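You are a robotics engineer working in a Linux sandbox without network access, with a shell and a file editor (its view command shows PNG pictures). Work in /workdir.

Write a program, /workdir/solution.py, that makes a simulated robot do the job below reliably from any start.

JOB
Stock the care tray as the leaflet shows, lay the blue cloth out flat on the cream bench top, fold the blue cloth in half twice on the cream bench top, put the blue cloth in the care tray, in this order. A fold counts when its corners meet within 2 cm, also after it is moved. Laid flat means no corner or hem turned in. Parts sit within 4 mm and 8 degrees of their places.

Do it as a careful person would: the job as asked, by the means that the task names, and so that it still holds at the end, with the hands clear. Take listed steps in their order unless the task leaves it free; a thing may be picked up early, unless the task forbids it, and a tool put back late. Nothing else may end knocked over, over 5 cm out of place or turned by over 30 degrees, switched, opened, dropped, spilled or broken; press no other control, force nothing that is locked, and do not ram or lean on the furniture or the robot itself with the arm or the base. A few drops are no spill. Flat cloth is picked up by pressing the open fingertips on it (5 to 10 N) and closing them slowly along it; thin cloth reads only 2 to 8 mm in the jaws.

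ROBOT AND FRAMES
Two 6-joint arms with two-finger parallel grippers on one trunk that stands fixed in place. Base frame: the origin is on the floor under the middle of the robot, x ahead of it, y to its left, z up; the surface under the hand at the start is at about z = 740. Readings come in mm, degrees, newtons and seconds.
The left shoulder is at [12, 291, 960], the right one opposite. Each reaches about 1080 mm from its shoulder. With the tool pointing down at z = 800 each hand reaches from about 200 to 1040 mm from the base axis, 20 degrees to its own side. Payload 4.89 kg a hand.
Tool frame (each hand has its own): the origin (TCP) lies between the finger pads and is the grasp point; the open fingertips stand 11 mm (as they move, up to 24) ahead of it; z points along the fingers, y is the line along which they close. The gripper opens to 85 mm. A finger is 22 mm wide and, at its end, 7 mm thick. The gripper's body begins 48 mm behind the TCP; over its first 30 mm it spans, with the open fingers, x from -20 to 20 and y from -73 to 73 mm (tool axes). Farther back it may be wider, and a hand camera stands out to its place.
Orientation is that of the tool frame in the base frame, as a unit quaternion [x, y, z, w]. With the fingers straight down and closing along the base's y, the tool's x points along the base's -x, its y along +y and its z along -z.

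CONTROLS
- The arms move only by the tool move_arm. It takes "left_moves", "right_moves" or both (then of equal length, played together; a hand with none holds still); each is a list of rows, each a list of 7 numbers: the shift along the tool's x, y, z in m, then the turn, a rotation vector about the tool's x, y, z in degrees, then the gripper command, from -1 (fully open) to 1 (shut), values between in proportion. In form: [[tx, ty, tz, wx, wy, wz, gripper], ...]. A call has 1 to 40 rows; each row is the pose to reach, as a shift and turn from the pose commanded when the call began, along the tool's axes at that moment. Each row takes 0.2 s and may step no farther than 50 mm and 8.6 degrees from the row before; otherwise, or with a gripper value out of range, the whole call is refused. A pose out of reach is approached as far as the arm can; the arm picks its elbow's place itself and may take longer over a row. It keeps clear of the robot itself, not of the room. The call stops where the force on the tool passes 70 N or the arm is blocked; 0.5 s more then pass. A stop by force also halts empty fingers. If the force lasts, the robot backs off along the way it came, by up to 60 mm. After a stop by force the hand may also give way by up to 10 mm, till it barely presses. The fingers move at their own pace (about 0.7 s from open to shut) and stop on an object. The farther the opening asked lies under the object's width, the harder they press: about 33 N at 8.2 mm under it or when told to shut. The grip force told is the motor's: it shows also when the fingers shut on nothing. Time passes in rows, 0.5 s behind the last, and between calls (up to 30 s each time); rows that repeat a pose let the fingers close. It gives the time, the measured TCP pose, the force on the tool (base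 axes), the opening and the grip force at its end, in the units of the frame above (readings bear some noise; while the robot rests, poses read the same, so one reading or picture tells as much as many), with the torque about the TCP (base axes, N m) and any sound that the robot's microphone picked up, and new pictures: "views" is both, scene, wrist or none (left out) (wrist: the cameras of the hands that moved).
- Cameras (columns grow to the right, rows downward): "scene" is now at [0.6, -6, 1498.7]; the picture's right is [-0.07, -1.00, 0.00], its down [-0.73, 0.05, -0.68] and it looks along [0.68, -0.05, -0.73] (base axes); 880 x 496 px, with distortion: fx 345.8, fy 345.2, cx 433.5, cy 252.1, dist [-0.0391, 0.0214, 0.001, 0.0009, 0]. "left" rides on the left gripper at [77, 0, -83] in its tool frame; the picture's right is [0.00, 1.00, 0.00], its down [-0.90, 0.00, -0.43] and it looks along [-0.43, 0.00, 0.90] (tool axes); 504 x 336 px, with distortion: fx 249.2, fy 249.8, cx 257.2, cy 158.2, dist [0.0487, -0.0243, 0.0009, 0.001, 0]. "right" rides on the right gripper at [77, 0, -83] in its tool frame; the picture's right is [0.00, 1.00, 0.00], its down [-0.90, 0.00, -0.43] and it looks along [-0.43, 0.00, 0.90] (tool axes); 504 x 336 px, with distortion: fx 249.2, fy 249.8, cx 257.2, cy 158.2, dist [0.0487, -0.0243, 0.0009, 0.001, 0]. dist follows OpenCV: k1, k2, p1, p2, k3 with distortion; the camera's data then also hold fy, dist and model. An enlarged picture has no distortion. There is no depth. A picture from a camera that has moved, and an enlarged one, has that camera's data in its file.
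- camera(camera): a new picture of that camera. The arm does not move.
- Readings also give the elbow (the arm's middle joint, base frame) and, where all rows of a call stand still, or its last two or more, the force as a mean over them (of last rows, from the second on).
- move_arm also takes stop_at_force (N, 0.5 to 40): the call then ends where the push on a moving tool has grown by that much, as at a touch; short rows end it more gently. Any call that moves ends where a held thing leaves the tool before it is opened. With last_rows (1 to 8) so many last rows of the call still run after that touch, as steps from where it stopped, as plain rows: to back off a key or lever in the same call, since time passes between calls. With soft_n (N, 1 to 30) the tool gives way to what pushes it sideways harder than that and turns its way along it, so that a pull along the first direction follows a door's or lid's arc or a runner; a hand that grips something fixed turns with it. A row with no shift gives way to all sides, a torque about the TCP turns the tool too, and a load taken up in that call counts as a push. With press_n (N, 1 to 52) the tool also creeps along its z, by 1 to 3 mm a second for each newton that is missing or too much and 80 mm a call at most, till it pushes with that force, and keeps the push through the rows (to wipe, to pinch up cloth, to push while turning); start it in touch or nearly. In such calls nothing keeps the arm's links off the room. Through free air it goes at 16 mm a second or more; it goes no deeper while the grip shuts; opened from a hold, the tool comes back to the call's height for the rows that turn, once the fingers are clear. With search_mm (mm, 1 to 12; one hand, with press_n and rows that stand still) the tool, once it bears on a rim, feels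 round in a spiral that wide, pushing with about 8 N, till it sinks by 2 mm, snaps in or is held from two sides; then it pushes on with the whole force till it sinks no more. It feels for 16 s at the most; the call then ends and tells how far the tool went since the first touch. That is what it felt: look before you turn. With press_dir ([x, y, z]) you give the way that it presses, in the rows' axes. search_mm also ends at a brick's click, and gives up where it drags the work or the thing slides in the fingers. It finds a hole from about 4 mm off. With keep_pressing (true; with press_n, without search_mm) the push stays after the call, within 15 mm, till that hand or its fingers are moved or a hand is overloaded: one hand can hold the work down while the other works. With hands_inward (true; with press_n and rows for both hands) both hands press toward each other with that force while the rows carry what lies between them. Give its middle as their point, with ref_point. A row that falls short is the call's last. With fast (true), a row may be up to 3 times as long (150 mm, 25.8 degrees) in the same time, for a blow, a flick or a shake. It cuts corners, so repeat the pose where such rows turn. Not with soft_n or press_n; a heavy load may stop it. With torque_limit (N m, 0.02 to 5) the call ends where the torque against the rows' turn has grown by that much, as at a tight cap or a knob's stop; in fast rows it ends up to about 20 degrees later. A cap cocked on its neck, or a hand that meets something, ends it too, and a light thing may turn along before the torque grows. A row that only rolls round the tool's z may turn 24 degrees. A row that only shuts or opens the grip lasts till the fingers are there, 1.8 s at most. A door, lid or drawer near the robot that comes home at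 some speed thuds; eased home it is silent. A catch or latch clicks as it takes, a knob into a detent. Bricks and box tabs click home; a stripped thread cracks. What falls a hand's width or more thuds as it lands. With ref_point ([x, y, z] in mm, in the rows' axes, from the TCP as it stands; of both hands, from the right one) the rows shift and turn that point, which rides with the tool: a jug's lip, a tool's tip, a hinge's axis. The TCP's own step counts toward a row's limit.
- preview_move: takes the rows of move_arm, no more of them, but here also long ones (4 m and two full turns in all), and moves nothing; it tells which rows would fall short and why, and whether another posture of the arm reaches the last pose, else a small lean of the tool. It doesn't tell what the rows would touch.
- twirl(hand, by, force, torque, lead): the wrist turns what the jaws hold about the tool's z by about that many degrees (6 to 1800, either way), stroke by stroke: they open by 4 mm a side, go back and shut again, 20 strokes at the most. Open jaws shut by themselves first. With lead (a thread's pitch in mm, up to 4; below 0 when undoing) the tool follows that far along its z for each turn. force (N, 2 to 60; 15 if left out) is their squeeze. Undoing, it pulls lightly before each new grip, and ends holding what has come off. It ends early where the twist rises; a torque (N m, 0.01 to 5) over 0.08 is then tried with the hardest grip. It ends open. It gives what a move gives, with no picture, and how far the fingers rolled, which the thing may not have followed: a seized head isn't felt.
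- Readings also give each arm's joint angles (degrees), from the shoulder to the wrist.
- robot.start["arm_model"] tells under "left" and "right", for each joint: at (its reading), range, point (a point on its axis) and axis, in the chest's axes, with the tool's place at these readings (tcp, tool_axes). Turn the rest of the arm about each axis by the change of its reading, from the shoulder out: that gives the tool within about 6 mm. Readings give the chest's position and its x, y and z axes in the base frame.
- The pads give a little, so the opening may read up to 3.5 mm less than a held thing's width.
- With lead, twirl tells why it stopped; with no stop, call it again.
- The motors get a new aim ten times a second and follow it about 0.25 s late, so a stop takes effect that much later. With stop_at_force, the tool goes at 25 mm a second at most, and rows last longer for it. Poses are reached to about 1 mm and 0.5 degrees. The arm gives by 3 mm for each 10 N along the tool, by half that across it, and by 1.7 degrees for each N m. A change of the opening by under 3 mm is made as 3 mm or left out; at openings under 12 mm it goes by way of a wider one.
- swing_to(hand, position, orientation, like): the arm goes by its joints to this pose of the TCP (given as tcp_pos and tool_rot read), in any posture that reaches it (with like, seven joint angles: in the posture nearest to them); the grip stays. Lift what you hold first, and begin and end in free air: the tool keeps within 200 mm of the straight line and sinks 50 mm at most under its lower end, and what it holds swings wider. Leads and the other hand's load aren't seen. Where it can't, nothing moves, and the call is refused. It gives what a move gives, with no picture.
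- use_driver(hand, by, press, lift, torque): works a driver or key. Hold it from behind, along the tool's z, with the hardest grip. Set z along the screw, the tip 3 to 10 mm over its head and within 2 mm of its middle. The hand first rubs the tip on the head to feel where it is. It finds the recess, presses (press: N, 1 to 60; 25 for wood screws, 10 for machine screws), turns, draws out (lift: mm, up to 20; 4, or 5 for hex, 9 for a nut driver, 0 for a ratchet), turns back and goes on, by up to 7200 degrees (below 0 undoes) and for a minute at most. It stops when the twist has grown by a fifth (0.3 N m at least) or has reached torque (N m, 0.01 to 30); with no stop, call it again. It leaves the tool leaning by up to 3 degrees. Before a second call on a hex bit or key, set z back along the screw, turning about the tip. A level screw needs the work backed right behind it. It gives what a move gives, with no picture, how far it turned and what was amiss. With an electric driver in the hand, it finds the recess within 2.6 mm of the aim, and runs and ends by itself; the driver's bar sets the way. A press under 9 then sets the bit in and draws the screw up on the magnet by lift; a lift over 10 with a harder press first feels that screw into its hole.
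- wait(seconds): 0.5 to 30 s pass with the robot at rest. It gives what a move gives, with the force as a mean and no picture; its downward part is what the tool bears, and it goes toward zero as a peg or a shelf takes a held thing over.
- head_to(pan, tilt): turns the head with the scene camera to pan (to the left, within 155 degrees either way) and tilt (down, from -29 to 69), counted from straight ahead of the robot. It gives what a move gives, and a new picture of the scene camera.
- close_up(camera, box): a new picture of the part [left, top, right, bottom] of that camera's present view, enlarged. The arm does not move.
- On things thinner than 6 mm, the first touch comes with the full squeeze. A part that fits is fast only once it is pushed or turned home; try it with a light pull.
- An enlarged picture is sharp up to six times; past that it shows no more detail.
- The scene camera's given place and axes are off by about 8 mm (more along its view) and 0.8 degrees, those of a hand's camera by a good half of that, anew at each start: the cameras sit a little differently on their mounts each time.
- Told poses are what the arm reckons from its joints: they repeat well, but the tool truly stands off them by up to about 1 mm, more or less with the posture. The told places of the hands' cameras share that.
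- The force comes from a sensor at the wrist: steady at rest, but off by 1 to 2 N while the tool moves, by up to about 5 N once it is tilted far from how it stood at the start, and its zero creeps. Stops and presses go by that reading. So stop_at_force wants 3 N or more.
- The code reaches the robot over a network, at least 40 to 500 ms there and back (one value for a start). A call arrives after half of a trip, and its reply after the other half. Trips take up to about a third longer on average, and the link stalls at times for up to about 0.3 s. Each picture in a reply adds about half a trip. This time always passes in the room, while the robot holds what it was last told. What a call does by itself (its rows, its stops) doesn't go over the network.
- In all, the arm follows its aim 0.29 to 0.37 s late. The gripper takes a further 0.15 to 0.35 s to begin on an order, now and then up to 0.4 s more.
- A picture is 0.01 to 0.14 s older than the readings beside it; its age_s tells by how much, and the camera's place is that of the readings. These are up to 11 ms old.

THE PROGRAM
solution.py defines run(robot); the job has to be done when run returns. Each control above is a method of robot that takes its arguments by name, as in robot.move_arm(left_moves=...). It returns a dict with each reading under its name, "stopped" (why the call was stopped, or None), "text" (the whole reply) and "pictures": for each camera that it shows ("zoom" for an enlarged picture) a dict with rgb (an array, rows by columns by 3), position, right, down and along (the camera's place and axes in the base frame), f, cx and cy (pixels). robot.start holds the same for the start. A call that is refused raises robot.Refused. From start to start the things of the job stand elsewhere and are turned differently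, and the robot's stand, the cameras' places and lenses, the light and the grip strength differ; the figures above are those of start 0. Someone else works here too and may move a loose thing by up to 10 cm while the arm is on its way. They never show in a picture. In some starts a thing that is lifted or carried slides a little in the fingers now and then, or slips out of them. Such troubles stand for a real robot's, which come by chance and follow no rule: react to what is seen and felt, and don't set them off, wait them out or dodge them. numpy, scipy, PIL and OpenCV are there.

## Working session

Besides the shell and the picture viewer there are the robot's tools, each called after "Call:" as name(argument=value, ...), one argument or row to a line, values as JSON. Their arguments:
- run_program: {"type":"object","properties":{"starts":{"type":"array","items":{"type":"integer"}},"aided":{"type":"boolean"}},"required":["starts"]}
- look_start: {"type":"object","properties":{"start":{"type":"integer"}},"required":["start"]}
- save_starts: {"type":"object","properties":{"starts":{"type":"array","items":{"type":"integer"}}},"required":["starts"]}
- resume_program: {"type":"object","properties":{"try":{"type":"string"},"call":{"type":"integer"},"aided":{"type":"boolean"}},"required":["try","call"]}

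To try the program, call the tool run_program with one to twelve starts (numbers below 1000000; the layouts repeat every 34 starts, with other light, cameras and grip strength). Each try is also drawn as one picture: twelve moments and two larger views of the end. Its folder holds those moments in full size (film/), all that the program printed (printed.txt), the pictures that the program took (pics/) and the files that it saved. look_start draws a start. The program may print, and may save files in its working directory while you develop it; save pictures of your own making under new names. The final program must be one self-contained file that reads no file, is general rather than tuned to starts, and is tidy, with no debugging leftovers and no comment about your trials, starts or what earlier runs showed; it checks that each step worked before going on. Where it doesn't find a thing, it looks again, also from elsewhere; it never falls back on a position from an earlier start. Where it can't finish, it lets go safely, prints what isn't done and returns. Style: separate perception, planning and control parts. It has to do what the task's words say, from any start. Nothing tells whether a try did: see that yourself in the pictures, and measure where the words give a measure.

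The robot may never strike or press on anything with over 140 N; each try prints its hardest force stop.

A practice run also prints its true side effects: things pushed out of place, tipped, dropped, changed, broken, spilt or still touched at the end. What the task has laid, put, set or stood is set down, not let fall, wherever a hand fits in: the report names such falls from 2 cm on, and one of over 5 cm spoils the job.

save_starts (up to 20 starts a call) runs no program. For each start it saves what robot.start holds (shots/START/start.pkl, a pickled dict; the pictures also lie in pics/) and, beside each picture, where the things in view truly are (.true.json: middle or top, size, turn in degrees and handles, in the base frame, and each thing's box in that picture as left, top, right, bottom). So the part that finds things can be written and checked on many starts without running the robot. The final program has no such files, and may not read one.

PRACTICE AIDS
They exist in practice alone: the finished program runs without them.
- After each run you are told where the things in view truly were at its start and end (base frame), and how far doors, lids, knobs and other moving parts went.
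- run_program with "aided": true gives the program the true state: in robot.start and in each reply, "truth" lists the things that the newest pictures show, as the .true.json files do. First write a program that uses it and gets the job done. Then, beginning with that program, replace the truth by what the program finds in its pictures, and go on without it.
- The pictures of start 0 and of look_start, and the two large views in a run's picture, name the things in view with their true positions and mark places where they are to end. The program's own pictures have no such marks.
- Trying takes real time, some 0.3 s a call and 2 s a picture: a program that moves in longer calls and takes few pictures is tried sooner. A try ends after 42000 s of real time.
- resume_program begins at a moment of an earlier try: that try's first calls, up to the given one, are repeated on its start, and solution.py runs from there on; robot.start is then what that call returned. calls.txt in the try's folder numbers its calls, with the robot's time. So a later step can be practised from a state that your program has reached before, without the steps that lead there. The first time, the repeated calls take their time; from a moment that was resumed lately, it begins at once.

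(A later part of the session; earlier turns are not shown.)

Call:
resume_program(
  try="086_start84",
  call=435,
  aided=true,
)

```text
start 84: the program ran to its end; ended at 671 s after 23 calls; force stops 0; side effects: none; picture: runs/088_start84/film.png
truly, at the start (base frame, mm): care tray middle [685.0, -122.0, 760.0], turned -93.0 degrees; worktop oil bottle middle [910.0, -195.0, 793.0], turned 123.0 degrees; wood soap bottle middle [608.0, -414.0, 789.0], turned -29.0 degrees; beeswax jar middle [851.0, -407.0, 766.0], turned 21.0 degrees; touch-up stick middle [952.0, -28.0, 775.0], turned -70.0 degrees; touch-up pen middle [884.0, -6.0, 776.0], turned -95.0 degrees; blue cloth middle [736.0, 265.0, 758.0], its own corners [[758.0, 384.0, 743.0], [738.0, 289.0, 741.0], [772.0, 123.0, 741.0], [650.0, 301.0, 741.0]], 29% lying open; cream bench top top [930.0, 50.0, 740.0], turned -90.0 degrees; care tray top [688.0, -77.0, 746.0], turned -93.0 degrees
truly, at the end (base frame, mm): care tray middle [685.0, -122.0, 760.0], turned -93.0 degrees; worktop oil bottle middle [757.0, -231.0, 799.0], turned -92.0 degrees; wood soap bottle middle [706.0, -228.0, 795.0], turned -93.0 degrees; beeswax jar middle [649.0, -225.0, 772.0], turned -92.0 degrees; touch-up stick middle [593.0, -197.0, 781.0], turned -100.0 degrees; touch-up pen middle [590.0, -249.0, 782.0], turned -176.0 degrees; blue cloth middle [743.0, 149.0, 745.0], its own corners [[817.0, 80.0, 741.0], [802.0, 73.0, 754.0], [817.0, 79.0, 744.0], [812.0, 85.0, 742.0]], 26% lying open; cream bench top top [930.0, 50.0, 740.0], turned -90.0 degrees; care tray top [688.0, -77.0, 746.0], turned -93.0 degrees
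before [[286, 31, 1], [269, 25, 14], [286, 30, 6], [281, 36, 3]] 22.0
after [[286, 31, 1], [270, 24, 14], [286, 30, 4], [281, 36, 2]] 22.0
after [[286, 31, 1], [271, 24, 14], [286, 30, 4], [281, 36, 2]] 21.0
```

Call:
resume_program(
  try="076_start63",
  call=872,
  aided=true,
)

```text
start 63: the program ran to its end; ended at 1646 s after 23 calls; force stops 0; side effects: none; picture: runs/089_start63/film.png
truly, at the start (base frame, mm): care tray middle [678.0, -56.0, 760.0], turned -87.0 degrees; worktop oil bottle middle [907.0, -111.0, 793.0], turned -150.0 degrees; wood soap bottle middle [769.0, -424.0, 789.0], turned 149.0 degrees; beeswax jar middle [581.0, -305.0, 766.0], turned -81.0 degrees; touch-up stick middle [737.0, -323.0, 775.0], turned 48.0 degrees; touch-up pen middle [898.0, 64.0, 776.0], turned -84.0 degrees; blue cloth middle [705.0, 289.0, 759.0], its own corners [[702.0, 409.0, 741.0], [715.0, 309.0, 741.0], [779.0, 179.0, 741.0], [685.0, 313.0, 772.0]], 20% lying open; cream bench top top [880.0, 100.0, 740.0], turned -90.0 degrees; care tray top [676.0, -10.0, 746.0], turned -87.0 degrees
truly, at the end (base frame, mm): care tray middle [678.0, -56.0, 760.0], turned -87.0 degrees; worktop oil bottle middle [761.0, -157.0, 799.0], turned -86.0 degrees; wood soap bottle middle [710.0, -160.0, 795.0], turned -82.0 degrees; beeswax jar middle [652.0, -163.0, 772.0], turned -84.0 degrees; touch-up stick middle [595.0, -140.0, 781.0], turned 18.0 degrees; touch-up pen middle [599.0, -192.0, 782.0], turned -174.0 degrees; blue cloth middle [700.0, 218.0, 746.0], its own corners [[763.0, 153.0, 741.0], [768.0, 151.0, 760.0], [776.0, 146.0, 741.0], [755.0, 150.0, 741.0]], 27% lying open; cream bench top top [880.0, 100.0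, 740.0], turned -90.0 degrees; care tray top [676.0, -10.0, 746.0], turned -87.0 degrees
before [[281, 54, 1], [273, 66, 22], [287, 59, 5], [272, 51, 4]] 25.0
after [[280, 54, 1], [275, 64, 21], [287, 60, 4], [272, 51, 4]] 23.0
after [[281, 53, 1], [286, 51, 20], [294, 46, 1], [273, 50, 1]] 23.0
```

```bash
cd /workdir && diff -r src src_086 | grep -c '^[<>]'; grep -n "def pat\b\|def pat(\|def plan_patting\|def corner_toward" src/*.py; ls runs | tail -4; grep -v "edge\|TRUE" runs/089_start63/log.txt | cut -c1-160; cat runs/089_start63/calls.txt | tail -24 | paste -sd' '
```

```text
32
src/f_cloth.py:142:    def corner_toward(self, way):
src/i_cloth_plans.py:310:def plan_patting(arms, world, tip, outward):
src/q_cloth.py:415:    def pat(self, outline, way, height):
086_start90
087_start69
088_start84
089_start63
 1625 #7 PAT True [[281.,54.,1.],[273.,66.,22.],[287.,59.,5.],[272.,51.,4.]]
 1635 #15 PAT True [[280.,54.,1.],[275.,64.,21.],[287.,60.,4.],[272.,51.,4.]]
872 1616.0 s close_up 873 1617.4 s head_to 874 1620.3 s move_arm 875 1620.5 s camera 876 1621.9 s head_to 877 1624.6 s move_arm 878 1624.8 s camera 879 1625.0 s close_up 880 1627.0 s move_arm 881 1628.3 s move_arm 882 1630.1 s move_arm 883 1631.5 s move_arm 884 1633.1 s move_arm 885 1634.9 s move_arm 886 1635.1 s camera 887 1635.4 s close_up 888 1637.9 s move_arm 889 1639.3 s move_arm 890 1641.1 s move_arm 891 1642.5 s move_arm 892 1644.0 s move_arm 893 1645.8 s move_arm 894 1646.0 s camera 895 1646.3 s close_up
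```

```bash
cd /workdir && ls && diff -r src src_086; wc -l src/*
```

```text
cl.py
cp.py
dx.sh
ed.py
exp
f.sh
final
final.py
gp.sh
last.sh
lg.sh
mk.sh
mont.py
old
p.py
pics
res.sh
runs
sh.py
shots
solution.py
sp.py
src
src_086
start0
tile.py
tp.sh
tr.sh
v
xx.sh
zc.py
diff -r src/f_cloth.py src_086/f_cloth.py
142,148c142
<     def corner_toward(self, way):
<         """The corner that points most nearly toward a bearing, and the bearing that it points to."""
<         corners = self.quadrangle()[0]
<         corners = np.roll(corners, -np.argmax(corners @ heading(way)), 0)
<         return corners[0], bearing(unit(corners[0] - corners[1]) + unit(corners[0] - corners[3]))
< 
<     def corner_spread(self, way):
---
>     def corner_spread(self, outward):
150,151c144,147
<         corner, outward = self.corner_toward(way)
<         near, top = self.run(self.index_of(corner) - 35, 70), self.top_layer()
---
>         corners = self.quadrangle()[0]
>         corners = np.roll(corners, -np.argmax(corners @ heading(outward)), 0)
>         outward = bearing(unit(corners[0] - corners[1]) + unit(corners[0] - corners[3]))
>         near, top = self.run(self.index_of(corners[0]) - 35, 70), self.top_layer()
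diff -r src/i_cloth_plans.py src_086/i_cloth_plans.py
310,316d309
< def plan_patting(arms, world, tip, outward):
<     """Stations for one hand's fingertips that stroke out to the tip of a corner, or None."""
<     line = [tip - heading(outward) * depth for depth in (34, 7)]
<     best = cheapest(arms, world, [(cost, {hand: poses}) for hand in HANDS for cost, poses in sliding_ways(arms[hand], world, line)])
<     return best and best[1]
< 
< 
diff -r src/q_cloth.py src_086/q_cloth.py
415,425d414
<     def pat(self, outline, way, height):
<         """Strokes out the corner that points toward a bearing, at a height over the bench, and pats it down."""
<         control, (corner, outward) = self.control, outline.corner_toward(way)
<         stations = plan_patting(self.arms, self.world, at(corner, BENCH_Z + height), outward)
<         note("PAT", bool(stations), bl())
<         if stations and self.hover({hand: poses[0] for hand, poses in stations.items()}, 0.0):
<             control.move(part(stations, 0, 1), 18)
<             control.move(part(stations, 1, 2), 6)
<             control.play({hand: [control.pose(hand)] * 3 for hand in stations}, press_n=10)
<             control.lift(stations, 50, 15)
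< 
   104 src/a_geometry.py
   150 src/b_things.py
   125 src/c_view.py
   238 src/d_room.py
   211 src/e_items.py
   227 src/f_cloth.py
   235 src/g_arms.py
   143 src/h_grasps.py
   331 src/i_cloth_plans.py
   215 src/j_fold_plans.py
   124 src/m_control.py
   505 src/p_stock.py
   468 src/q_cloth.py
    34 src/r_run.py
   115 src/z_debug.py
  3225 total
```

```bash
cd /workdir && cat src/q_cloth.py
```

```text
def part(stations, first, last):
    return {hand: poses[first:last] for hand, poses in stations.items()}


class ClothHandling:
    """Looks at the cloth, pinches it and lays it down."""

    def __init__(self, control, survey):
        self.control, self.survey, self.world, self.arms = control, survey, control.world, control.arms
        self.near = None

    def find(self):
        """Finds the cloth anywhere on the bench, from the head."""
        control, world = self.control, self.world
        control.rest()
        for aside in (0, 350, -350):
            view = control.turn_head(world.bench.point(250, aside))
            points = spot_cloth(view, self.survey.reference(view), world.bench)
            if points is not None:
                return at(points.mean(0), BENCH_Z)
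        raise Trouble("the blue cloth was not found")

    def look(self, distance=480, height=2.0):
        """The cloth's whole outline, from a hand's camera."""
        control, views = self.control, []
        for attempt in range(5):
            if self.near is None:
                self.near, views = self.find(), []
            hand = self.survey.overlook(self.near, distance + 20 * attempt, sights=(-18, -28, -5))
            if hand:
                box = self.near + 0.45 * distance * np.array([(x, y, 0) for x in (-1, 1) for y in (-1, 1)])
                whole = control.look(hand)
                views = [control.enlarge(whole, box), whole] + views
                outline = see_cloth(views, [self.survey.reference(view) for view in views], self.near, self.world.bench,
                                    BENCH_Z + height)
                if outline.whole:
                    self.near = at(outline.centre, BENCH_Z)
                    show(outline, views)
                    self.survey.watch_tray(whole)
                    self.survey.watch_edge(whole, self.near)
                    return outline
            self.near = at(outline.centre, BENCH_Z) if hand and outline.area > 4000 else None
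        raise Trouble("the blue cloth could not be seen whole")

    def hover(self, poses, opening, height=HOVER):
        """Brings the hands over their poses; a hand without one goes to rest."""
        control = self.control
        control.rest([hand for hand in HANDS if hand not in poses])
        goals = {hand: Pose(pose.p + UP * height, pose.R) for hand, pose in poses.items()}
        for aside in (0, 90, 180):
            for hand in sorted(goals, key=lambda hand: norm(control.pose(hand).p - goals[hand].p)):
                back = unit(at(self.arms[hand].base - goals[hand].p)) + UP * 0.3
                control.travel(hand, Pose(goals[hand].p + aside * back, goals[hand].R), opening)
            stations = {hand: [control.pose(hand), goals[hand]] for hand in goals}
            if (max(norm(first.p - last.p) for first, last in stations.values()) < 1.1 * aside + 5
                    and clear_way(self.arms, self.world, stations)):
                if not (aside and control.move({hand: [goal] for hand, goal in goals.items()})):
                    return True
        self.world.shunned += poses.values()
        note("NOHOVER")
        return False

    def unmoved(self, outline):
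        """Whether the hands' cameras see the flat cloth where it was."""
        views = [self.control.look(hand) for hand in HANDS]
        return outline.agrees(views, [self.survey.reference(view) for view in views])

    def pinch(self, poses, opening, force=6, thickness=2.0):
        """Presses the open fingertips on the cloth and closes them. True if all hands have some of it."""
        control = self.control
        control.move({hand: [Pose(pose.p + UP * thickness, pose.R)] for hand, pose in poses.items()}, 18)
        control.play({hand: [control.pose(hand)] * 4 for hand in poses}, dict.fromkeys(poses, [opening] * 3 + [0.0]),
                     press_n=force)
        control.play({hand: [Pose(control.pose(hand).p + UP * 4, control.pose(hand).R)] * 3 for hand in poses})
        note("pinched", [(hand, control.opening(hand), control.state[hand + "_grip_force"], lean_of(poses[hand])) for hand in poses])
        return self.holding(poses)

    def holding(self, hands):
        return all(self.control.asked[hand] < 1 < self.control.opening(hand) + 0.1 for hand in hands)

    def release(self, hands, opening=36.0, force=None):
        """Opens the fingers and lifts them; pressing while they open smooths out what they have gathered."""
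        control = self.control
        if force:
            control.play({hand: [control.pose(hand)] * 3 for hand in hands}, dict.fromkeys(hands, (0.0, 0.0, opening)),
                         press_n=force)
        else:
            control.grip(hands, opening)
        control.lift(hands, 60, 20)

    def follow(self, stations, pace=30.0):
        """Carries the cloth through the stations. False if a hand has lost it or was stopped."""
        stopped = self.control.move(stations, pace)
        if stopped or not self.holding(stations): note("LOST", [self.control.opening(hand) for hand in stations])
        return not stopped and self.holding(stations)

    def shift(self, outline, stations):
        """Pins all layers of the cloth under the fingertips and slides it. False if it was left as it lay."""
        control = self.control
        if not (self.hover({hand: poses[0] for hand, poses in stations.items()}, 0.0) and self.unmoved(outline)):
            return False
        control.move({hand: [Pose(poses[0].p + UP * 6, poses[0].R)] for hand, poses in stations.items()}, 18)
        legs = {hand: list(zip(poses, poses[1:])) for hand, poses in stations.items()}
        longest = max(apart(first.p, last.p) for first, last in itertools.chain(*legs.values()))
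        count, paths = min(34 // len(legs["left"]), 2 + int(longest / 7)), {}
        for hand, poses in stations.items():
            path = [pose for leg in legs[hand] for pose in self.arms[hand].between(*leg, count)]
            paths[hand] = [Pose(pose.p + UP * 6, pose.R) for pose in [poses[0]] * 4 + path + [poses[-1]] * 2]
        control.play(paths, press_n=14)
        note("SHIFT", [(lean_of(p[0]), lean_of(p[-1]), control.pose(h).p - p[-1].p) for h, p in stations.items()])
        control.lift(HANDS, 50, 25)
        return True


class Spreading(ClothHandling):
    """Lays the cloth out flat."""

    def __init__(self, control, survey):
        super().__init__(control, survey)
        self.site = self.lines = self.planned_for = None
        self.marks, self.missed, self.random = [], [], np.random.default_rng(0)

    def choose_site(self):
        if self.planned_for is not self.world.tray:
            self.site, self.planned_for = plan_site(self.arms, self.world), self.world.tray
            if self.site is None:
                raise Trouble("there is no room to spread the cloth")
            self.lines = trail_lines(self.arms, self.world, self.site)
            note("site", self.site.centre, self.site.yaw)

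    def lay_flat(self, rounds=40):
        """Returns the outline of the flat cloth."""
        self.world.heap, areas, scrapes = None, [], 0
        for _ in range(rounds):
            outline = self.smooth(self.look())
            if outline.is_open() and outline.is_flat(2.5):
                note("FLAT")
                return outline
            scrapes = scrapes + 1 if scrapes < 2 and outline.is_open() and self.scrape(outline) else 0
            if scrapes:
                continue
            self.choose_site()
            areas = areas + [outline.area] if len(self.marks) == 2 else []
            stuck = len(areas) >= 3 and areas[-1] < min(1.05 * max(areas[:-2]), 0.75 * CLOTH_SIDE ** 2)
            choices = choose_tips(outline, self.marks, self.missed, stuck, self.random)
            if not any(self.spread(outline, choice) if len(choice) == 2 else self.trail(*choice[0]) for choice in choices):
                raise Trouble("the cloth is out of reach")
        raise Trouble("the cloth is not laid out flat")

    def smooth(self, outline):
        """Draws the corners of an open cloth outward till it is flat. Returns its outline."""
        done = []
        while len(done) < 4 and outline.is_open():
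            corners = outline.corners()
            if outline.is_flat() and not any(unsmoothed(corners, done)):
                break
            held = np.mean([mark.point for mark in self.marks], 0) if self.marks and not done else None
            plans = ((side, plan_smoothing(self.arms, self.world, outline, side, pull))
                     for side in smoothing_order(corners, held, done) for pull in (12, 4, 0))
            side, stations = next((plan for plan in plans if plan[1]), (0, None))
            if not stations:
                break
            done.append(bearing(corners[(side + 1) % 4] - corners[side]) - 90)
            note("SMOOTH", done[-1], own() is not None and [int(np.argmin(np.linalg.norm(own() - p[0].p, axis=1))) for p in stations.values()], apart(*[p.p for p in stations["left"][1:]]))
            if self.hover({hand: poses[0] for hand, poses in stations.items()}, 0.0) and self.unmoved(outline):
                self.slide(stations)
            outline = self.look()
        return outline

    def slide(self, stations):
        """Slides the fingertips to their second station under a light push, skims on to their third, and pats there."""
        control = self.control
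        control.move({hand: [Pose(poses[0].p + UP * 3, poses[0].R)] for hand, poses in stations.items()}, 18)
        shifts = {hand: poses[1].p - poses[0].p for hand, poses in stations.items()}
        shares = np.r_[0, 0, np.linspace(0, 1, 2 + int(max(map(norm, shifts.values())) / 5)), 1]
        control.play({hand: [Pose(control.pose(hand).p + share * shift, control.pose(hand).R) for share in shares]
                      for hand, shift in shifts.items()}, press_n=3)
        control.move({hand: [Pose(control.pose(hand).p + pose.p - poses[1].p + UP * 4.5, pose.R) for pose in poses[1:]]
                      for hand, poses in stations.items()}, 8)
        control.play({hand: [control.pose(hand)] * 3 for hand in stations}, press_n=6)
        control.lift(stations, 50, 25)

    def scrape(self, outline):
        """Lets a corner that is tucked under hang over the front edge and draws it back, which turns it out.

        False if there is no such corner or no way to."""
        arms, world, corners = self.arms, self.world, outline.corners()
        ear, index = max((outline.bluntness(corner), index) for index, corner in enumerate(corners))
        lanes = plan_lanes(arms, world, outline.centre, CLOTH_SIDE, CLOTH_SIDE, plan_fold) if ear >= SMALLEST_EAR else []
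        shifts = [plan_shift(arms, world, np.roll(corners, -first, 0), lane)
                  for first in (index, index - 1) for lane in lanes[:1]]
        note("SCRAPE", ear, lanes, [bool(s) for s in shifts])
        if not any(shifts):
            return False
        self.marks = []
        if self.shift(outline, min(filter(None, shifts), key=lambda shift: shift[0])[1]):
            self.near, overhang = world.bench.point(HALF, lanes[0]), 1.4 * max(ear, 20) + 18
            outline = self.look()
            corners = np.array([outline.whole_corner(corner) for corner in corners_from(outline, world.bench.yaw + 180)])
            pull = abs(world.bench.local(corners[:2])[:, 0]).max() < 45 and plan_pull(arms, world, corners, overhang)
            if pull and self.shift(outline, pull[1]):
                outline = self.look()
                draw = plan_draw_back(arms, world, corners_from(outline, world.bench.yaw + 180), overhang + 25)
                if draw:
                    self.shift(outline, draw[1])
        return True

    def take(self, stations, opening):
        """Pinches the cloth at the first stations. If that fails, notes where, and lets go."""
        control = self.control
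        firsts = {hand: poses[0] for hand, poses in stations.items()}
        if self.hover(firsts, opening) and self.pinch(firsts, opening):
            self.missed, self.marks = [], []
            return True
        self.missed += [poses[0].p for hand, poses in stations.items() if not self.holding([hand])]
        shut = [hand for hand in stations if control.asked[hand] < 1]
        if shut:
            self.release(shut, opening)
        return False

    def trail(self, tip, belief):
        """Takes the cloth by a tip and trails it out on the bench. False if there is no way to."""
        stations = plan_trail(self.arms, self.world, self.lines, bite(self.world, tip, 20))
        note("TRAIL", tip.point, tip.angle, belief, stations and list(stations))
        if stations and self.take(stations, TRAIL.opening):
            self.trail_along(stations, belief)
        return bool(stations)

    def trail_along(self, stations, belief):
        (hand, poses), = stations.items()
        laid = self.follow({hand: poses[1:-3]}) and self.follow({hand: poses[-3:]}, 25)
        if not laid and self.holding([hand]):
            self.lower(hand)
        self.release([hand])
        self.marks = [Mark(at(poses[-1].p, BENCH_Z), belief)] if laid else []
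        self.near = at(poses[-1].p + poses[-3].p, 2 * BENCH_Z) / 2 if laid else None

    def lower(self, hand):
        now = self.control.pose(hand)
        self.control.move({hand: [Pose(at(now.p, min(now.p[2], BENCH_Z + 50)), now.R)]}, 25, stop_at_force=15)

    def recover(self):
        """After a carry has gone wrong: one hand lets go, and the other trails out what it still holds."""
        control = self.control
        keeper = max(HANDS, key=lambda hand: self.holding([hand]))
        control.grip([OTHER[keeper]], PINCH_OPENING)
        control.lift([OTHER[keeper]], 60)
        control.rest([OTHER[keeper]])
        self.choose_site()
        stations = self.holding([keeper]) and plan_trail_on(self.arms, self.world, self.lines, keeper, control.pose(keeper))
        note("RECOVER", keeper, bool(stations))
        if stations:
            self.trail_along(stations, 0.5)
        else:
            if self.holding([keeper]):
                self.lower(keeper)
            self.release([keeper])
            self.near, self.marks = None, []

    def spread(self, outline, choice):
        """Takes the cloth by two tips, draws it taut and lays it on the site. False if there is no way to."""
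        tips = [tip for tip, _ in choice]
        stations = plan_spread(self.arms, self.world, self.site, outline, tips)
        note("SPREAD", [(tip.point[:2], tip.angle, belief) for tip, belief in choice], apart(tips[0].point, tips[1].point), bool(stations))
        if stations and self.take(stations, SPREAD.opening):
            down = (self.follow({hand: poses[1:-3] for hand, poses in stations.items()})
                    and self.stretch({hand: poses[-4:] for hand, poses in stations.items()}))
            if down and self.follow({hand: poses[1:] for hand, poses in down.items()}, 25):
                self.release(HANDS, 48.0, 5)
                self.near = self.site.centre
                for hand, poses in stations.items():
                    belief = min(choice, key=lambda each: apart(each[0].point, poses[0].p))[1]
                    self.marks.append(Mark(at(down[hand][-1].p, BENCH_Z), belief))
            else:
                self.recover()
        return bool(stations)

    def stretch(self, stations):
        """Parts the hands till the cloth pulls on them. Returns the stations for that span, or None if it is lost."""
        control = self.control
        slack = control.force("right") - control.force("left")
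        for _ in range(15):
            wider = self.widened(stations, 6)
            if not wider:
                break
            control.move({hand: poses[:1] * 2 for hand, poses in wider.items()})
            tension = (control.force("right") - control.force("left") - slack) @ self.site.axes[1] / 2
            if not self.holding(HANDS):
                return None
            if tension < 1.5:
                stations = wider
            if tension > 0.6:
                break
        note("   tension", _, apart(stations["left"][-1].p, stations["right"][-1].p), tension if wider else None, control.opening("left"), control.opening("right"))
        return stations

    def widened(self, stations, extra):
        """The stations with the hands farther apart, by moving the hand that has more room. None if neither has."""
        options = []
        for hand, side in (("left", 1), ("right", -1)):
            poses = [Pose(pose.p + side * extra * self.site.axes[1], pose.R) for pose in stations[hand]]
            room = min(min(self.arms[hand].slack(pose) for pose in poses), free_margin(self.world, at(poses[-1].p, BENCH_Z)) - 20)
            options.append((room, dict(stations, **{hand: poses})))
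        room, wider = max(options, key=lambda option: option[0])
        return wider if room > 2 else None


class Folding(Spreading):
    """Folds the flat cloth twice and lays it in the tray."""
    STEPS = ("lay the cloth out flat", "fold it in half", "fold it in half again", "put it in the tray")

    def __init__(self, control, survey):
        super().__init__(control, survey)
        self.steps_done, self.turned = 0, 0.0

    def run(self, attempts=5):
        for attempt in range(attempts):
            try:
                return self.go_through()
            except Botched as botch:
                if attempt == attempts - 1:
                    raise
                note("BOTCHED", botch)
                print(f"Beginning again with the cloth: {botch}.")

    def go_through(self):
        self.steps_done, self.marks = 0, []
        outline, ahead = self.lay_flat(), self.world.bench.yaw
        self.steps_done = 1
        outline = self.fold(outline, [ahead + 150, ahead + 210], 480)
        self.check(outline.is_oblong(HALF, CLOTH_SIDE, 17), "the corners of the first fold do not meet")
        outline = self.fold(outline, [ahead + 90, ahead - 90], 400)
        self.check(outline.is_oblong(HALF, HALF, 11.5), "the corners of the second fold do not meet")
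        outline, tips = self.stow(outline, self.turned)
        self.check(outline.is_oblong(HALF, HALF, 15) and outline.corner_spread(tips) < 18.5
                   and self.world.tray.holds(outline.points), "it does not lie folded in the tray")

    def check(self, good, fault):
        if not good:
            raise Botched(fault)
        self.steps_done += 1

    def bring_to_edge(self, outline, sides, planner, distance):
        """Slides the cloth till a side that faces one of the bearings overhangs.

        Returns its outline, and its corners as if none of them drooped."""
        arms, world, lanes = self.arms, self.world, None
        for _ in range(5):
            choices = [corners_from(outline, side) for side in sides]
            insets = world.bench.local(choices[0][:2])[:, 0]
            if lanes and abs(insets - 12).max() < 20:
                pulled = choices[0] - np.outer(insets[[0, 1, 1, 0]] + OVERHANG, world.bench.axes[0])
                pull = planner(arms, world, pulled) and plan_pull(arms, world, choices[0])
                if pull and self.shift(outline, pull[1]):
                    outline = self.look(distance)
                    return outline, np.vstack([pulled[:2], corners_from(outline, sides[0])[2:]])
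                lanes = lanes[1:] + lanes[:1]
            lanes = lanes or plan_lanes(arms, world, outline.centre, *side_lengths(choices[0])[:2], planner)
            shifts = [(plan_shift(arms, world, corners, lane), side)
                      for corners, side in zip(choices, sides) for lane in lanes[:1]]
            if not any(shift for shift, _ in shifts):
                world.shunned = []
                raise Botched("the cloth cannot be slid to the bench's edge")
            (_, stations), side = min((each for each in shifts if each[0]), key=lambda each: each[0][0])
            if self.shift(outline, stations):
                sides, self.turned = [world.bench.yaw + 180], self.turned + wrap(world.bench.yaw + 180 - side)
                self.near = world.bench.point(apart(*choices[0][1:3]) / 2, lanes[0])
            outline = self.look(distance)
            report("shifted", world.bench, outline)
        raise Botched("the cloth does not stay at the bench's edge")

    def take_hem(self, outline, sides, planner, distance):
        """Brings a side of the cloth to the edge and clasps it. Returns the planner's plan and the cloth's corners."""
        self.turned = 0.0
        for _ in range(4):
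            outline, corners = self.bring_to_edge(outline, sides, planner, distance)
            plan = planner(self.arms, self.world, corners)
            if plan and self.clasp(outline, plan):
                self.world.shunned = []
                return plan, corners
            outline, sides = self.look(distance), [self.world.bench.yaw + 180]
        raise Botched("the hands do not get hold of the hem")

    def clasp(self, outline, plan):
        """Takes the overhanging hem between the fingers. Unless both hands have it, they back out again."""
        control = self.control
        note("CLASP", plan.cost, self.world.bench.local(corners_from(outline, self.world.bench.yaw + 180))[:, :2].round(), "true", bl())
        if not (self.hover({hand: poses[0] for hand, poses in plan.coming.items()}, CLOSING[0], 0) and self.unmoved(outline)):
            return False
        stopped = control.move(part(plan.coming, 1, 2), 30) or control.move(part(plan.coming, 2, None), 9)
        if not stopped:
            note("scooped", ["%.0f/%.0f" % (math.degrees(math.asin(q[0].R[:, 2] @ self.world.bench.axes[1])), math.degrees(math.acos(abs(q[0].R[2, 1])))) for q in plan.going.values()])
            control.play({hand: poses + poses[-1:] for hand, poses in plan.closing.items()},
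                         dict.fromkeys(HANDS, np.r_[CLOSING[1:], 0, 0]))
            note("clasped", [(control.opening(h), norm(control.force(h))) for h in HANDS], bl(True))
            if self.holding(HANDS):
                return True
        self.world.shunned += [plan.going[hand][0] for hand in HANDS if not self.holding([hand])]
        if not stopped:
            control.play({hand: poses[::-1] for hand, poses in plan.closing.items()}, dict.fromkeys(HANDS, CLOSING[::-1]))
        control.move({hand: poses[1::-1] for hand, poses in plan.coming.items()}, 12)
        return False

    def carry(self, stations, pace):
        if not self.follow(stations, pace):
            self.recover()
            raise Botched("it has slipped from the fingers")

    def let_go(self, plan):
        self.control.move(part(plan.leaving, 0, 1), 2.1, dict.fromkeys(HANDS, PARTING))
        self.control.move(part(plan.leaving, 1, None), 8)

    def pat(self, outline, way, height):
        """Strokes out the corner that points toward a bearing, at a height over the bench, and pats it down."""
        control, (corner, outward) = self.control, outline.corner_toward(way)
        stations = plan_patting(self.arms, self.world, at(corner, BENCH_Z + height), outward)
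        note("PAT", bool(stations), bl())
        if stations and self.hover({hand: poses[0] for hand, poses in stations.items()}, 0.0):
            control.move(part(stations, 0, 1), 18)
            control.move(part(stations, 1, 2), 6)
            control.play({hand: [control.pose(hand)] * 3 for hand in stations}, press_n=10)
            control.lift(stations, 50, 15)

    def fold(self, outline, sides, distance):
        """Folds the cloth in half, from a side that faces one of the bearings. Returns its outline."""
        control = self.control
        plan, corners = self.take_hem(outline, sides, plan_fold, distance)
        self.carry(part(plan.going, 1, -2), 22)
        for hand, corner, side in (("left", corners[3], 1), ("right", corners[2], -1)):
            view = control.look(hand)
            drift = corner_drift(view, self.survey.reference(view), corner, self.world.bench.yaw + 45 * side)
            note("PIC", _N[0], "drift", drift, bl())
            for poses in (plan.going, plan.leaving):
                poses[hand] = [Pose(pose.p + drift, pose.R) for pose in poses[hand]]
        self.follow(part(plan.going, -2, None), 14)
        note("down", bl(True))
        self.let_go(plan)
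        self.near = np.average(corners, 0, (1, 1, 3, 3))
        outline = self.look(0.8 * distance)
        report("fold", self.world.bench, outline); note("at", bl())
        return outline

    def stow(self, outline, side):
        """Lays the folded cloth in the compartment, held by the side that faces so far round from its far one.

        Returns its outline, and the bearing of the corner between those two sides."""
        world = self.world
        plan, _ = self.take_hem(outline, [world.bench.yaw + side], plan_stowing, 300)
        self.carry(part(plan.going, 1, -DESCENT), 22)
        planned_for = world.tray
        self.survey.glance_at_tray()
        if world.tray is not planned_for:
            for hand, poses in itertools.product(HANDS, (plan.going, plan.leaving)):
                poses[hand] = moved_with(poses[hand][-1 - DESCENT:], planned_for, world.tray)
            if not clear_way(self.arms, world, {hand: plan.going[hand] + plan.leaving[hand] for hand in HANDS}):
                self.recover()
                raise Botched("the tray has been moved")
        self.carry(part(plan.going, -1 - DESCENT, -2), 14)
        self.follow(part(plan.going, -2, None), 10)
        hung()
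        self.let_go(plan)
        self.near = at(world.tray.compartment(), BENCH_Z)
        outline = self.look(330, 10)
        left = bearing(plan.going["left"][-1].p - plan.going["right"][-1].p)
        report("stow", self.world.bench, outline); note("GAP stow spread", outline.corner_spread(left + 90 - wrap(side) / 2), left + 90 - wrap(side) / 2, own() is not None and bearing(own().mean(0) - outline.centre))
        return outline, left + 90 - wrap(side) / 2
```

```bash
cd /workdir && cat exp/p2.py res.sh mk.sh; cat src/z_debug.py; cat src/r_run.py; sed -n 300,331p src/i_cloth_plans.py
```

```text
def run(robot):
  try:
    control, survey = resumed(robot); f = Folding(control, survey); w = f.world
    def say(tag):
        C = w.bench.local(own()); o = np.argsort(C[:, 2]); print(tag, C.round().astype(int).tolist(), np.linalg.norm(C[:, None] - C[None], axis=2).max().round())
    o = f.look(330); say("before"); way = bearing(own().mean(0) - o.centre)
    for h in (9, 7): f.pat(o, way, h); o = f.look(330); say("after")
  except Exception: print(traceback.format_exc())
#!/bin/bash
# usage: res.sh NAME RUNDIR... : build solution.py for resuming; calibrations of all given runs are embedded
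cd /workdir; N=$1; shift
python3 - "$@" > exp/_pre.py <<'P'
import sys,pickle,base64
out=[]
for r in sys.argv[1:]:
    s=int(r.split('_start')[1]); cal=pickle.load(open('runs/%s/cal.pkl'%r,'rb'))
    if len(cal)>3: st=cal[3]
    else:
        st=pickle.load(open('shots/%d/start.pkl'%s,'rb')); st={'arm_model':st['arm_model'],'chest position':st['chest position'],'pictures':{'scene':{'position':st['pictures']['scene']['position']}}}
    out.append((cal[:3],st,cal[4] if len(cal)>4 else False))
print('import base64\nPRE=pickle.loads(base64.b64decode(%r))'%base64.b64encode(pickle.dumps(out)))
print('''
class Proxy:
    def __init__(self, robot, start): self._r, self.start = robot, start
    def __getattr__(self, k): return getattr(self._r, k)
def resumed(robot):
    T = robot.head_to(pan=-5, tilt=48)["truth"]
    c = [t for t in T if t["name"] == "care tray" and "centre" in t][0]
    (mounts, refs, pl), st, stocked = min(PRE, key=lambda e: apart(e[0][2][1][0], c["centre"]) * 0.1 + abs(wrap(e[0][2][1][1] - c["yaw"])))
    world = World(); control = Control(Proxy(robot, {**robot.start, **st}), world); survey = Survey(control); _N[0] = 1
    control.mounts, survey.references = mounts, refs
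    world.bench, world.tray, world.leaflet = Bench(*pl[0]), Tray(at(c["centre"], BENCH_Z), c["yaw"]), Leaflet(*pl[2])
    control.rest(); T = control.call("camera", camera="scene")["truth"]
    for k in LEAFLET_ORDER:
        t = truth(k.name)
        if stocked: world.stocked.append(k)
        elif t: world.items[k] = Item(k, at(t["centre"], BENCH_Z), UP)
    return control, survey
''')
P
cat exp/_pre.py exp/$N.py > exp/_all.py; ./mk.sh _all
#!/bin/bash
cd /workdir; cat src/[a-x]_*.py src/z_debug.py exp/$1.py > solution.py; python3 -c "exec(open('solution.py').read().replace('open(\"log.txt\"','open(\"/dev/null\"'))" && date


import traceback, pickle, time
_LOG = open("log.txt", "w")
_C = []
def _fmt(a):
    if isinstance(a, (float, np.floating)): return "%.2f" % a if abs(a) < 10 else "%.1f" % a
    if isinstance(a, np.ndarray): return np.array2string(a, precision=1, suppress_small=True, separator=",", max_line_width=300).replace(" ", "").replace("\n", "")
    if isinstance(a, (tuple, list)): return "(" + " ".join(_fmt(x) for x in a) + ")"
    return str(a)
def note(*a):
    print("%5.0f" % (_C[0].state["clock"] if _C else 0), "#%d" % _N[0], *map(_fmt, a), file=_LOG, flush=True)
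_N = [0]
_call = Control.call
def _logged(self, control, **k):
    if not _C: _C.append(self)
    r = _call(self, control, **k); _N[0] += 1
    if r.get("stopped"): note("   STOP", r["stopped"][:150])
    if "sound" in r.get("text", "") or "thud" in r.get("text", ""): note("   SOUND", [l for l in r["text"].split("\n") if "sound" in l or "thud" in l])
    for t in r.get("truth") or []:
        if "centre" in t and "yaw" in t and (t["name"] == "care tray" or any(t["name"] == k.name for k in LEAFLET_ORDER)):
            h = next((h for h in HANDS if self.loads[h] and self.loads[h].kind.name == t["name"]), None)
            old = _T.get(t["name"]); now = (np.array(t["centre"], float), t["yaw"], h and yaw_of(self.pose(h).R), _N[0]); _T[t["name"]] = now
            if old is None: continue
            if h or old[2] is not None:
                hh = h or _H[0]; _H[0] = hh
                if "touch" not in t["name"]: 
                    d = wrap(now[1] - old[1] - ((yaw_of(self.pose(hh).R) - old[2]) if old[2] is not None else 0))
                    if abs(d) > 1.6: note("ROLL", t["name"], "grip" if old[2] is None else "carry" if h else "seat", d)
            elif norm(now[0] - old[0]) > 1.5 or abs(wrap(now[1] - old[1])) > 1.5: note("BUMP", t["name"], "since", old[3], now[0] - old[0], wrap(now[1] - old[1]))
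    return r
_T, _H = {}, [None]
Control.call = _logged
_play = Control.play
def _played(self, paths, openings=None, **o):
    r = _play(self, paths, openings, **o)
    if "meet the other arm" in self.state["text"]:
        for tag, P in (("now", {h: self.pose(h) for h in HANDS}), ("goal", {h: paths[h][-1] if h in paths else self.pose(h) for h in HANDS})):
            A, B = [self.arms[h].spheres(P[h], self.opening(h)) for h in HANDS]
            D = np.linalg.norm(A[:, None, :3] - B[None, :, :3], axis=2) - A[:, 3:] - B[:, 3]
            note("   MEET", tag, [(round(D.flat[i]), *map(int, np.unravel_index(i, D.shape))) for i in np.argsort(D, axis=None)[:3]], [(P[h].p.round(), P[h].R[:, 2], round(yaw_of(P[h].R))) for h in HANDS], [self.state[h + "_joint angles"] for h in HANDS])
    if r == "fell short": note("   SHORT", {h: _fmt(self.pose(h).p - p[-1].p) for h, p in paths.items()}, [l for l in self.state["text"].split("\n") if not l.startswith(("left_", "right_", "chest", "head", "clock"))])
    return r
Control.play = _played
_travel = Control.travel
def _travelled(self, hand, goal, *a, **k):
    r = _travel(self, hand, goal, *a, **k)
    if r == "no clear way": note("   NOWAY", hand, self.pose(hand).p, goal.p)
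    return r
Control.travel = _travelled
def truth(name):
    for t in _C[0].state.get("truth") or []:
        if t["name"] == name and "centre" in t: return t
_S = [0]
def cloth_truth():
    t = truth("blue cloth")
    if not t: return None
    return t
def show(outline, views):
    _S[0] += 1
    plan = Plan.around(outline.centre, 240, BENCH_Z + 2, 1.0)
    im = np.full(plan.points.shape, np.nan)
    for v in views: im = np.where(np.isnan(im), v.colours(plan.points), im)
    im = np.ascontiguousarray((np.nan_to_num(im) * 1.3).clip(0, 255)[::-1, ::-1, ::-1].astype(np.uint8))
    px = lambda p: (int(479 - plan.cell(p)[1]), int(479 - plan.cell(p)[0]))
    for t in outline.tips:
        cv2.line(im, px(t.point), px(t.point + heading(t.inward) * 16), (0, 255, 255), 1)
        cv2.putText(im, "%d/%d" % (t.angle, t.squareness * 10), px(t.point - heading(t.inward) * 12), 0, 0.5, (0, 0, 0), 1)
    t = cloth_truth(); txt = "%d #%d" % (_S[0], _N[0])
    if t:
        for i, c in enumerate(t["own_corners"]): cv2.circle(im, px(c), 4, (0, 0, 255), 2 if c[2] < 747 else 1)
        txt += " " + str(t.get("lies_open", ""))
        note("TRUE", t.get("lies_open"), np.array(t["own_corners"]))
    if outline.area > 0.78 * 290 ** 2:
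        C = outline.corners()
        note("FACT", outline.area / 290 ** 2, t and t["lies_open"], "sides", np.array(side_lengths(C)).round(), "skew", apart(*C[::2]) - apart(*C[1::2]), "blunt", np.array([outline.bluntness(c) for c in C]).round())
    cv2.putText(im, txt, (4, 26), 0, 0.9, (0, 0, 200), 2)
    cv2.imwrite("cl_%02d.png" % _S[0], im)
    pickle.dump((outline, t), open("cl_%02d.pkl" % _S[0], "wb")) if False else np.save("cl_%02d.npy" % _S[0], outline.points)
def hang(): pass
def own():
    t = truth("blue cloth"); return np.array(t["own_corners"], float) if t else None
def drawn(before, firsts):
    if before is None: return
    _C[0].look("left"); now = own()
    if now is None: return
    f = Placed((firsts["left"].p + firsts["right"].p) / 2, bearing(firsts["left"].p - firsts["right"].p) - 90)
    note("drawn", f.local(before)[:, :2].round(), "du", (f.local(now) - f.local(before))[:, 0].round())
def hung():
    c = _C[0]
    if c.state.get("truth") is None: return
    m = (c.pose("left").p + c.pose("right").p) / 2; c.look_closely("scene", m - UP * 70, 170)
    if own() is not None: note("PIC", _N[0], "hang", Placed(m, bearing(c.pose("left").p - m) - 90).local(own()).round())
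def report(tag, frame, outline):
    C = own(); Q, miss = outline.quadrangle(); K = outline.corners(); k = int(np.argmax([(Q[i] + Q[(i + 1) % 4]) @ frame.axes[0] for i in range(4)]))
    sil = ("sil", np.roll(side_lengths(Q), -k).round(), np.roll(side_lengths(K), -k).round(), miss.max())
    if C is None: return note("GAP", tag, *sil)
    L = frame.local(C); D = np.linalg.norm(C[:, None] - C[None], axis=2)
    pairs = sorted((D[i, j], i, j) for i in range(4) for j in range(i))
    if pairs[2][0] > 100:
        out = []
        for d, i, j in sorted(pairs[:2], key=lambda p: -L[p[1], 1]):
            lo, hi = sorted((i, j), key=lambda k: C[k, 2]); out.append((round(d), (L[hi] - L[lo]).round()))
        note("GAP", tag, out, *sil)
    else:
        o = np.argsort(C[:, 2], kind="stable"); note("GAP", tag, round(D.max()), o, (L[o] - L[o[0]])[1:].round(), *sil)
    pickle.dump((tag, frame.centre, frame.yaw, outline.points, C), open("gap_%02d.pkl" % _S[0], "wb"))
def save_cal(robot, control, survey):
    w, st = control.world, robot.start
    pickle.dump((control.mounts, survey.references, [(t.centre, t.yaw) for t in (w.bench, w.tray, w.leaflet)],
                 {"arm_model": st["arm_model"], "chest position": st["chest position"], "pictures": {"scene": {"position": st["pictures"]["scene"]["position"]}}}, True), open("cal.pkl", "wb"))
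def bl(fresh=False):
    if _C[0].state.get("truth") is None: return None
    if fresh: _C[0].look("left")
    o = own(); return None if o is None else _C[0].world.bench.local(o).round()


def let_go_of_all(stocking, folding):
    """Sets down whatever the hands hold and takes them out of the way."""
    control = stocking.control
    for hand in HANDS:
        if control.loads[hand]:
            stocking.put_down(hand)
        elif folding.holding([hand]):
            folding.lower(hand)
            folding.release([hand])
    control.rest()


def run(robot):
    world = World()
    control = Control(robot, world)
    survey = Survey(control)
    stocking, folding = Stocking(control, survey), Folding(control, survey)
    try:
        survey.first_look()
        stocking.run()
        save_cal(robot, control, survey); note("STOCKED")
        folding.run()
        note("DONE")
        print("Done: the tray is stocked, and the cloth lies folded in it.")
    except Exception as trouble:
        note(traceback.format_exc())
        undone = [f"put the {kind.name} in its hole" for kind in world.empty_holes()] + list(Folding.STEPS[folding.steps_done:])
        print(f"Stopped: {trouble}. Not done: {'; '.join(undone)}.")
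    try:
        let_go_of_all(stocking, folding)
    except robot.Refused as refusal:
        print(f"The hands could not be taken clear: {refusal}")
        inward, depth = -heading(outward + 45 * way), max(25, 2 * ears[i] + 22)
        lines.append((corners[i] + inward * depth, tip + inward * depth, tip + inward * 6))
    options = []
    for order in (lines, lines[::-1]):
        for left, right in itertools.product(*(sliding_ways(arms[hand], world, line) for hand, line in zip(HANDS, order))):
            options.append((left[0] + right[0], {"left": left[1], "right": right[1]}))
    best = cheapest(arms, world, options)


def plan_patting(arms, world, tip, outward):
    """Stations for one hand's fingertips that stroke out to the tip of a corner, or None."""
    line = [tip - heading(outward) * depth for depth in (34, 7)]
    best = cheapest(arms, world, [(cost, {hand: poses}) for hand in HANDS for cost, poses in sliding_ways(arms[hand], world, line)])


def unsmoothed(corners, done):
    """For each corner, whether it belongs to none of the sides that face the bearings done."""
    return [all(abs(wrap(bearing(corner - corners.mean(0)) - each)) > 90 for each in done) for corner in corners]


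def smoothing_order(corners, first, done):
    """The sides in the order in which to draw them. first: a place near the best one; done: bearings drawn so far."""
    def cost(side):
        a, b, c, d = rolled = np.roll(corners, -side, 0)
        slack = CLOTH_SIDE - min(apart(a, d), apart(b, c), 2 * apart(a, b) - CLOTH_SIDE)
        repeats = sum(abs(wrap(bearing(b - a) - 90 - each)) < 40 for each in done)
        return (25 * repeats - slack - 8 * sum(unsmoothed(rolled, done)[:2])
                - 25 * (first is not None and apart((a + b) / 2, first) < 80))

    return sorted(range(4), key=cost)
```

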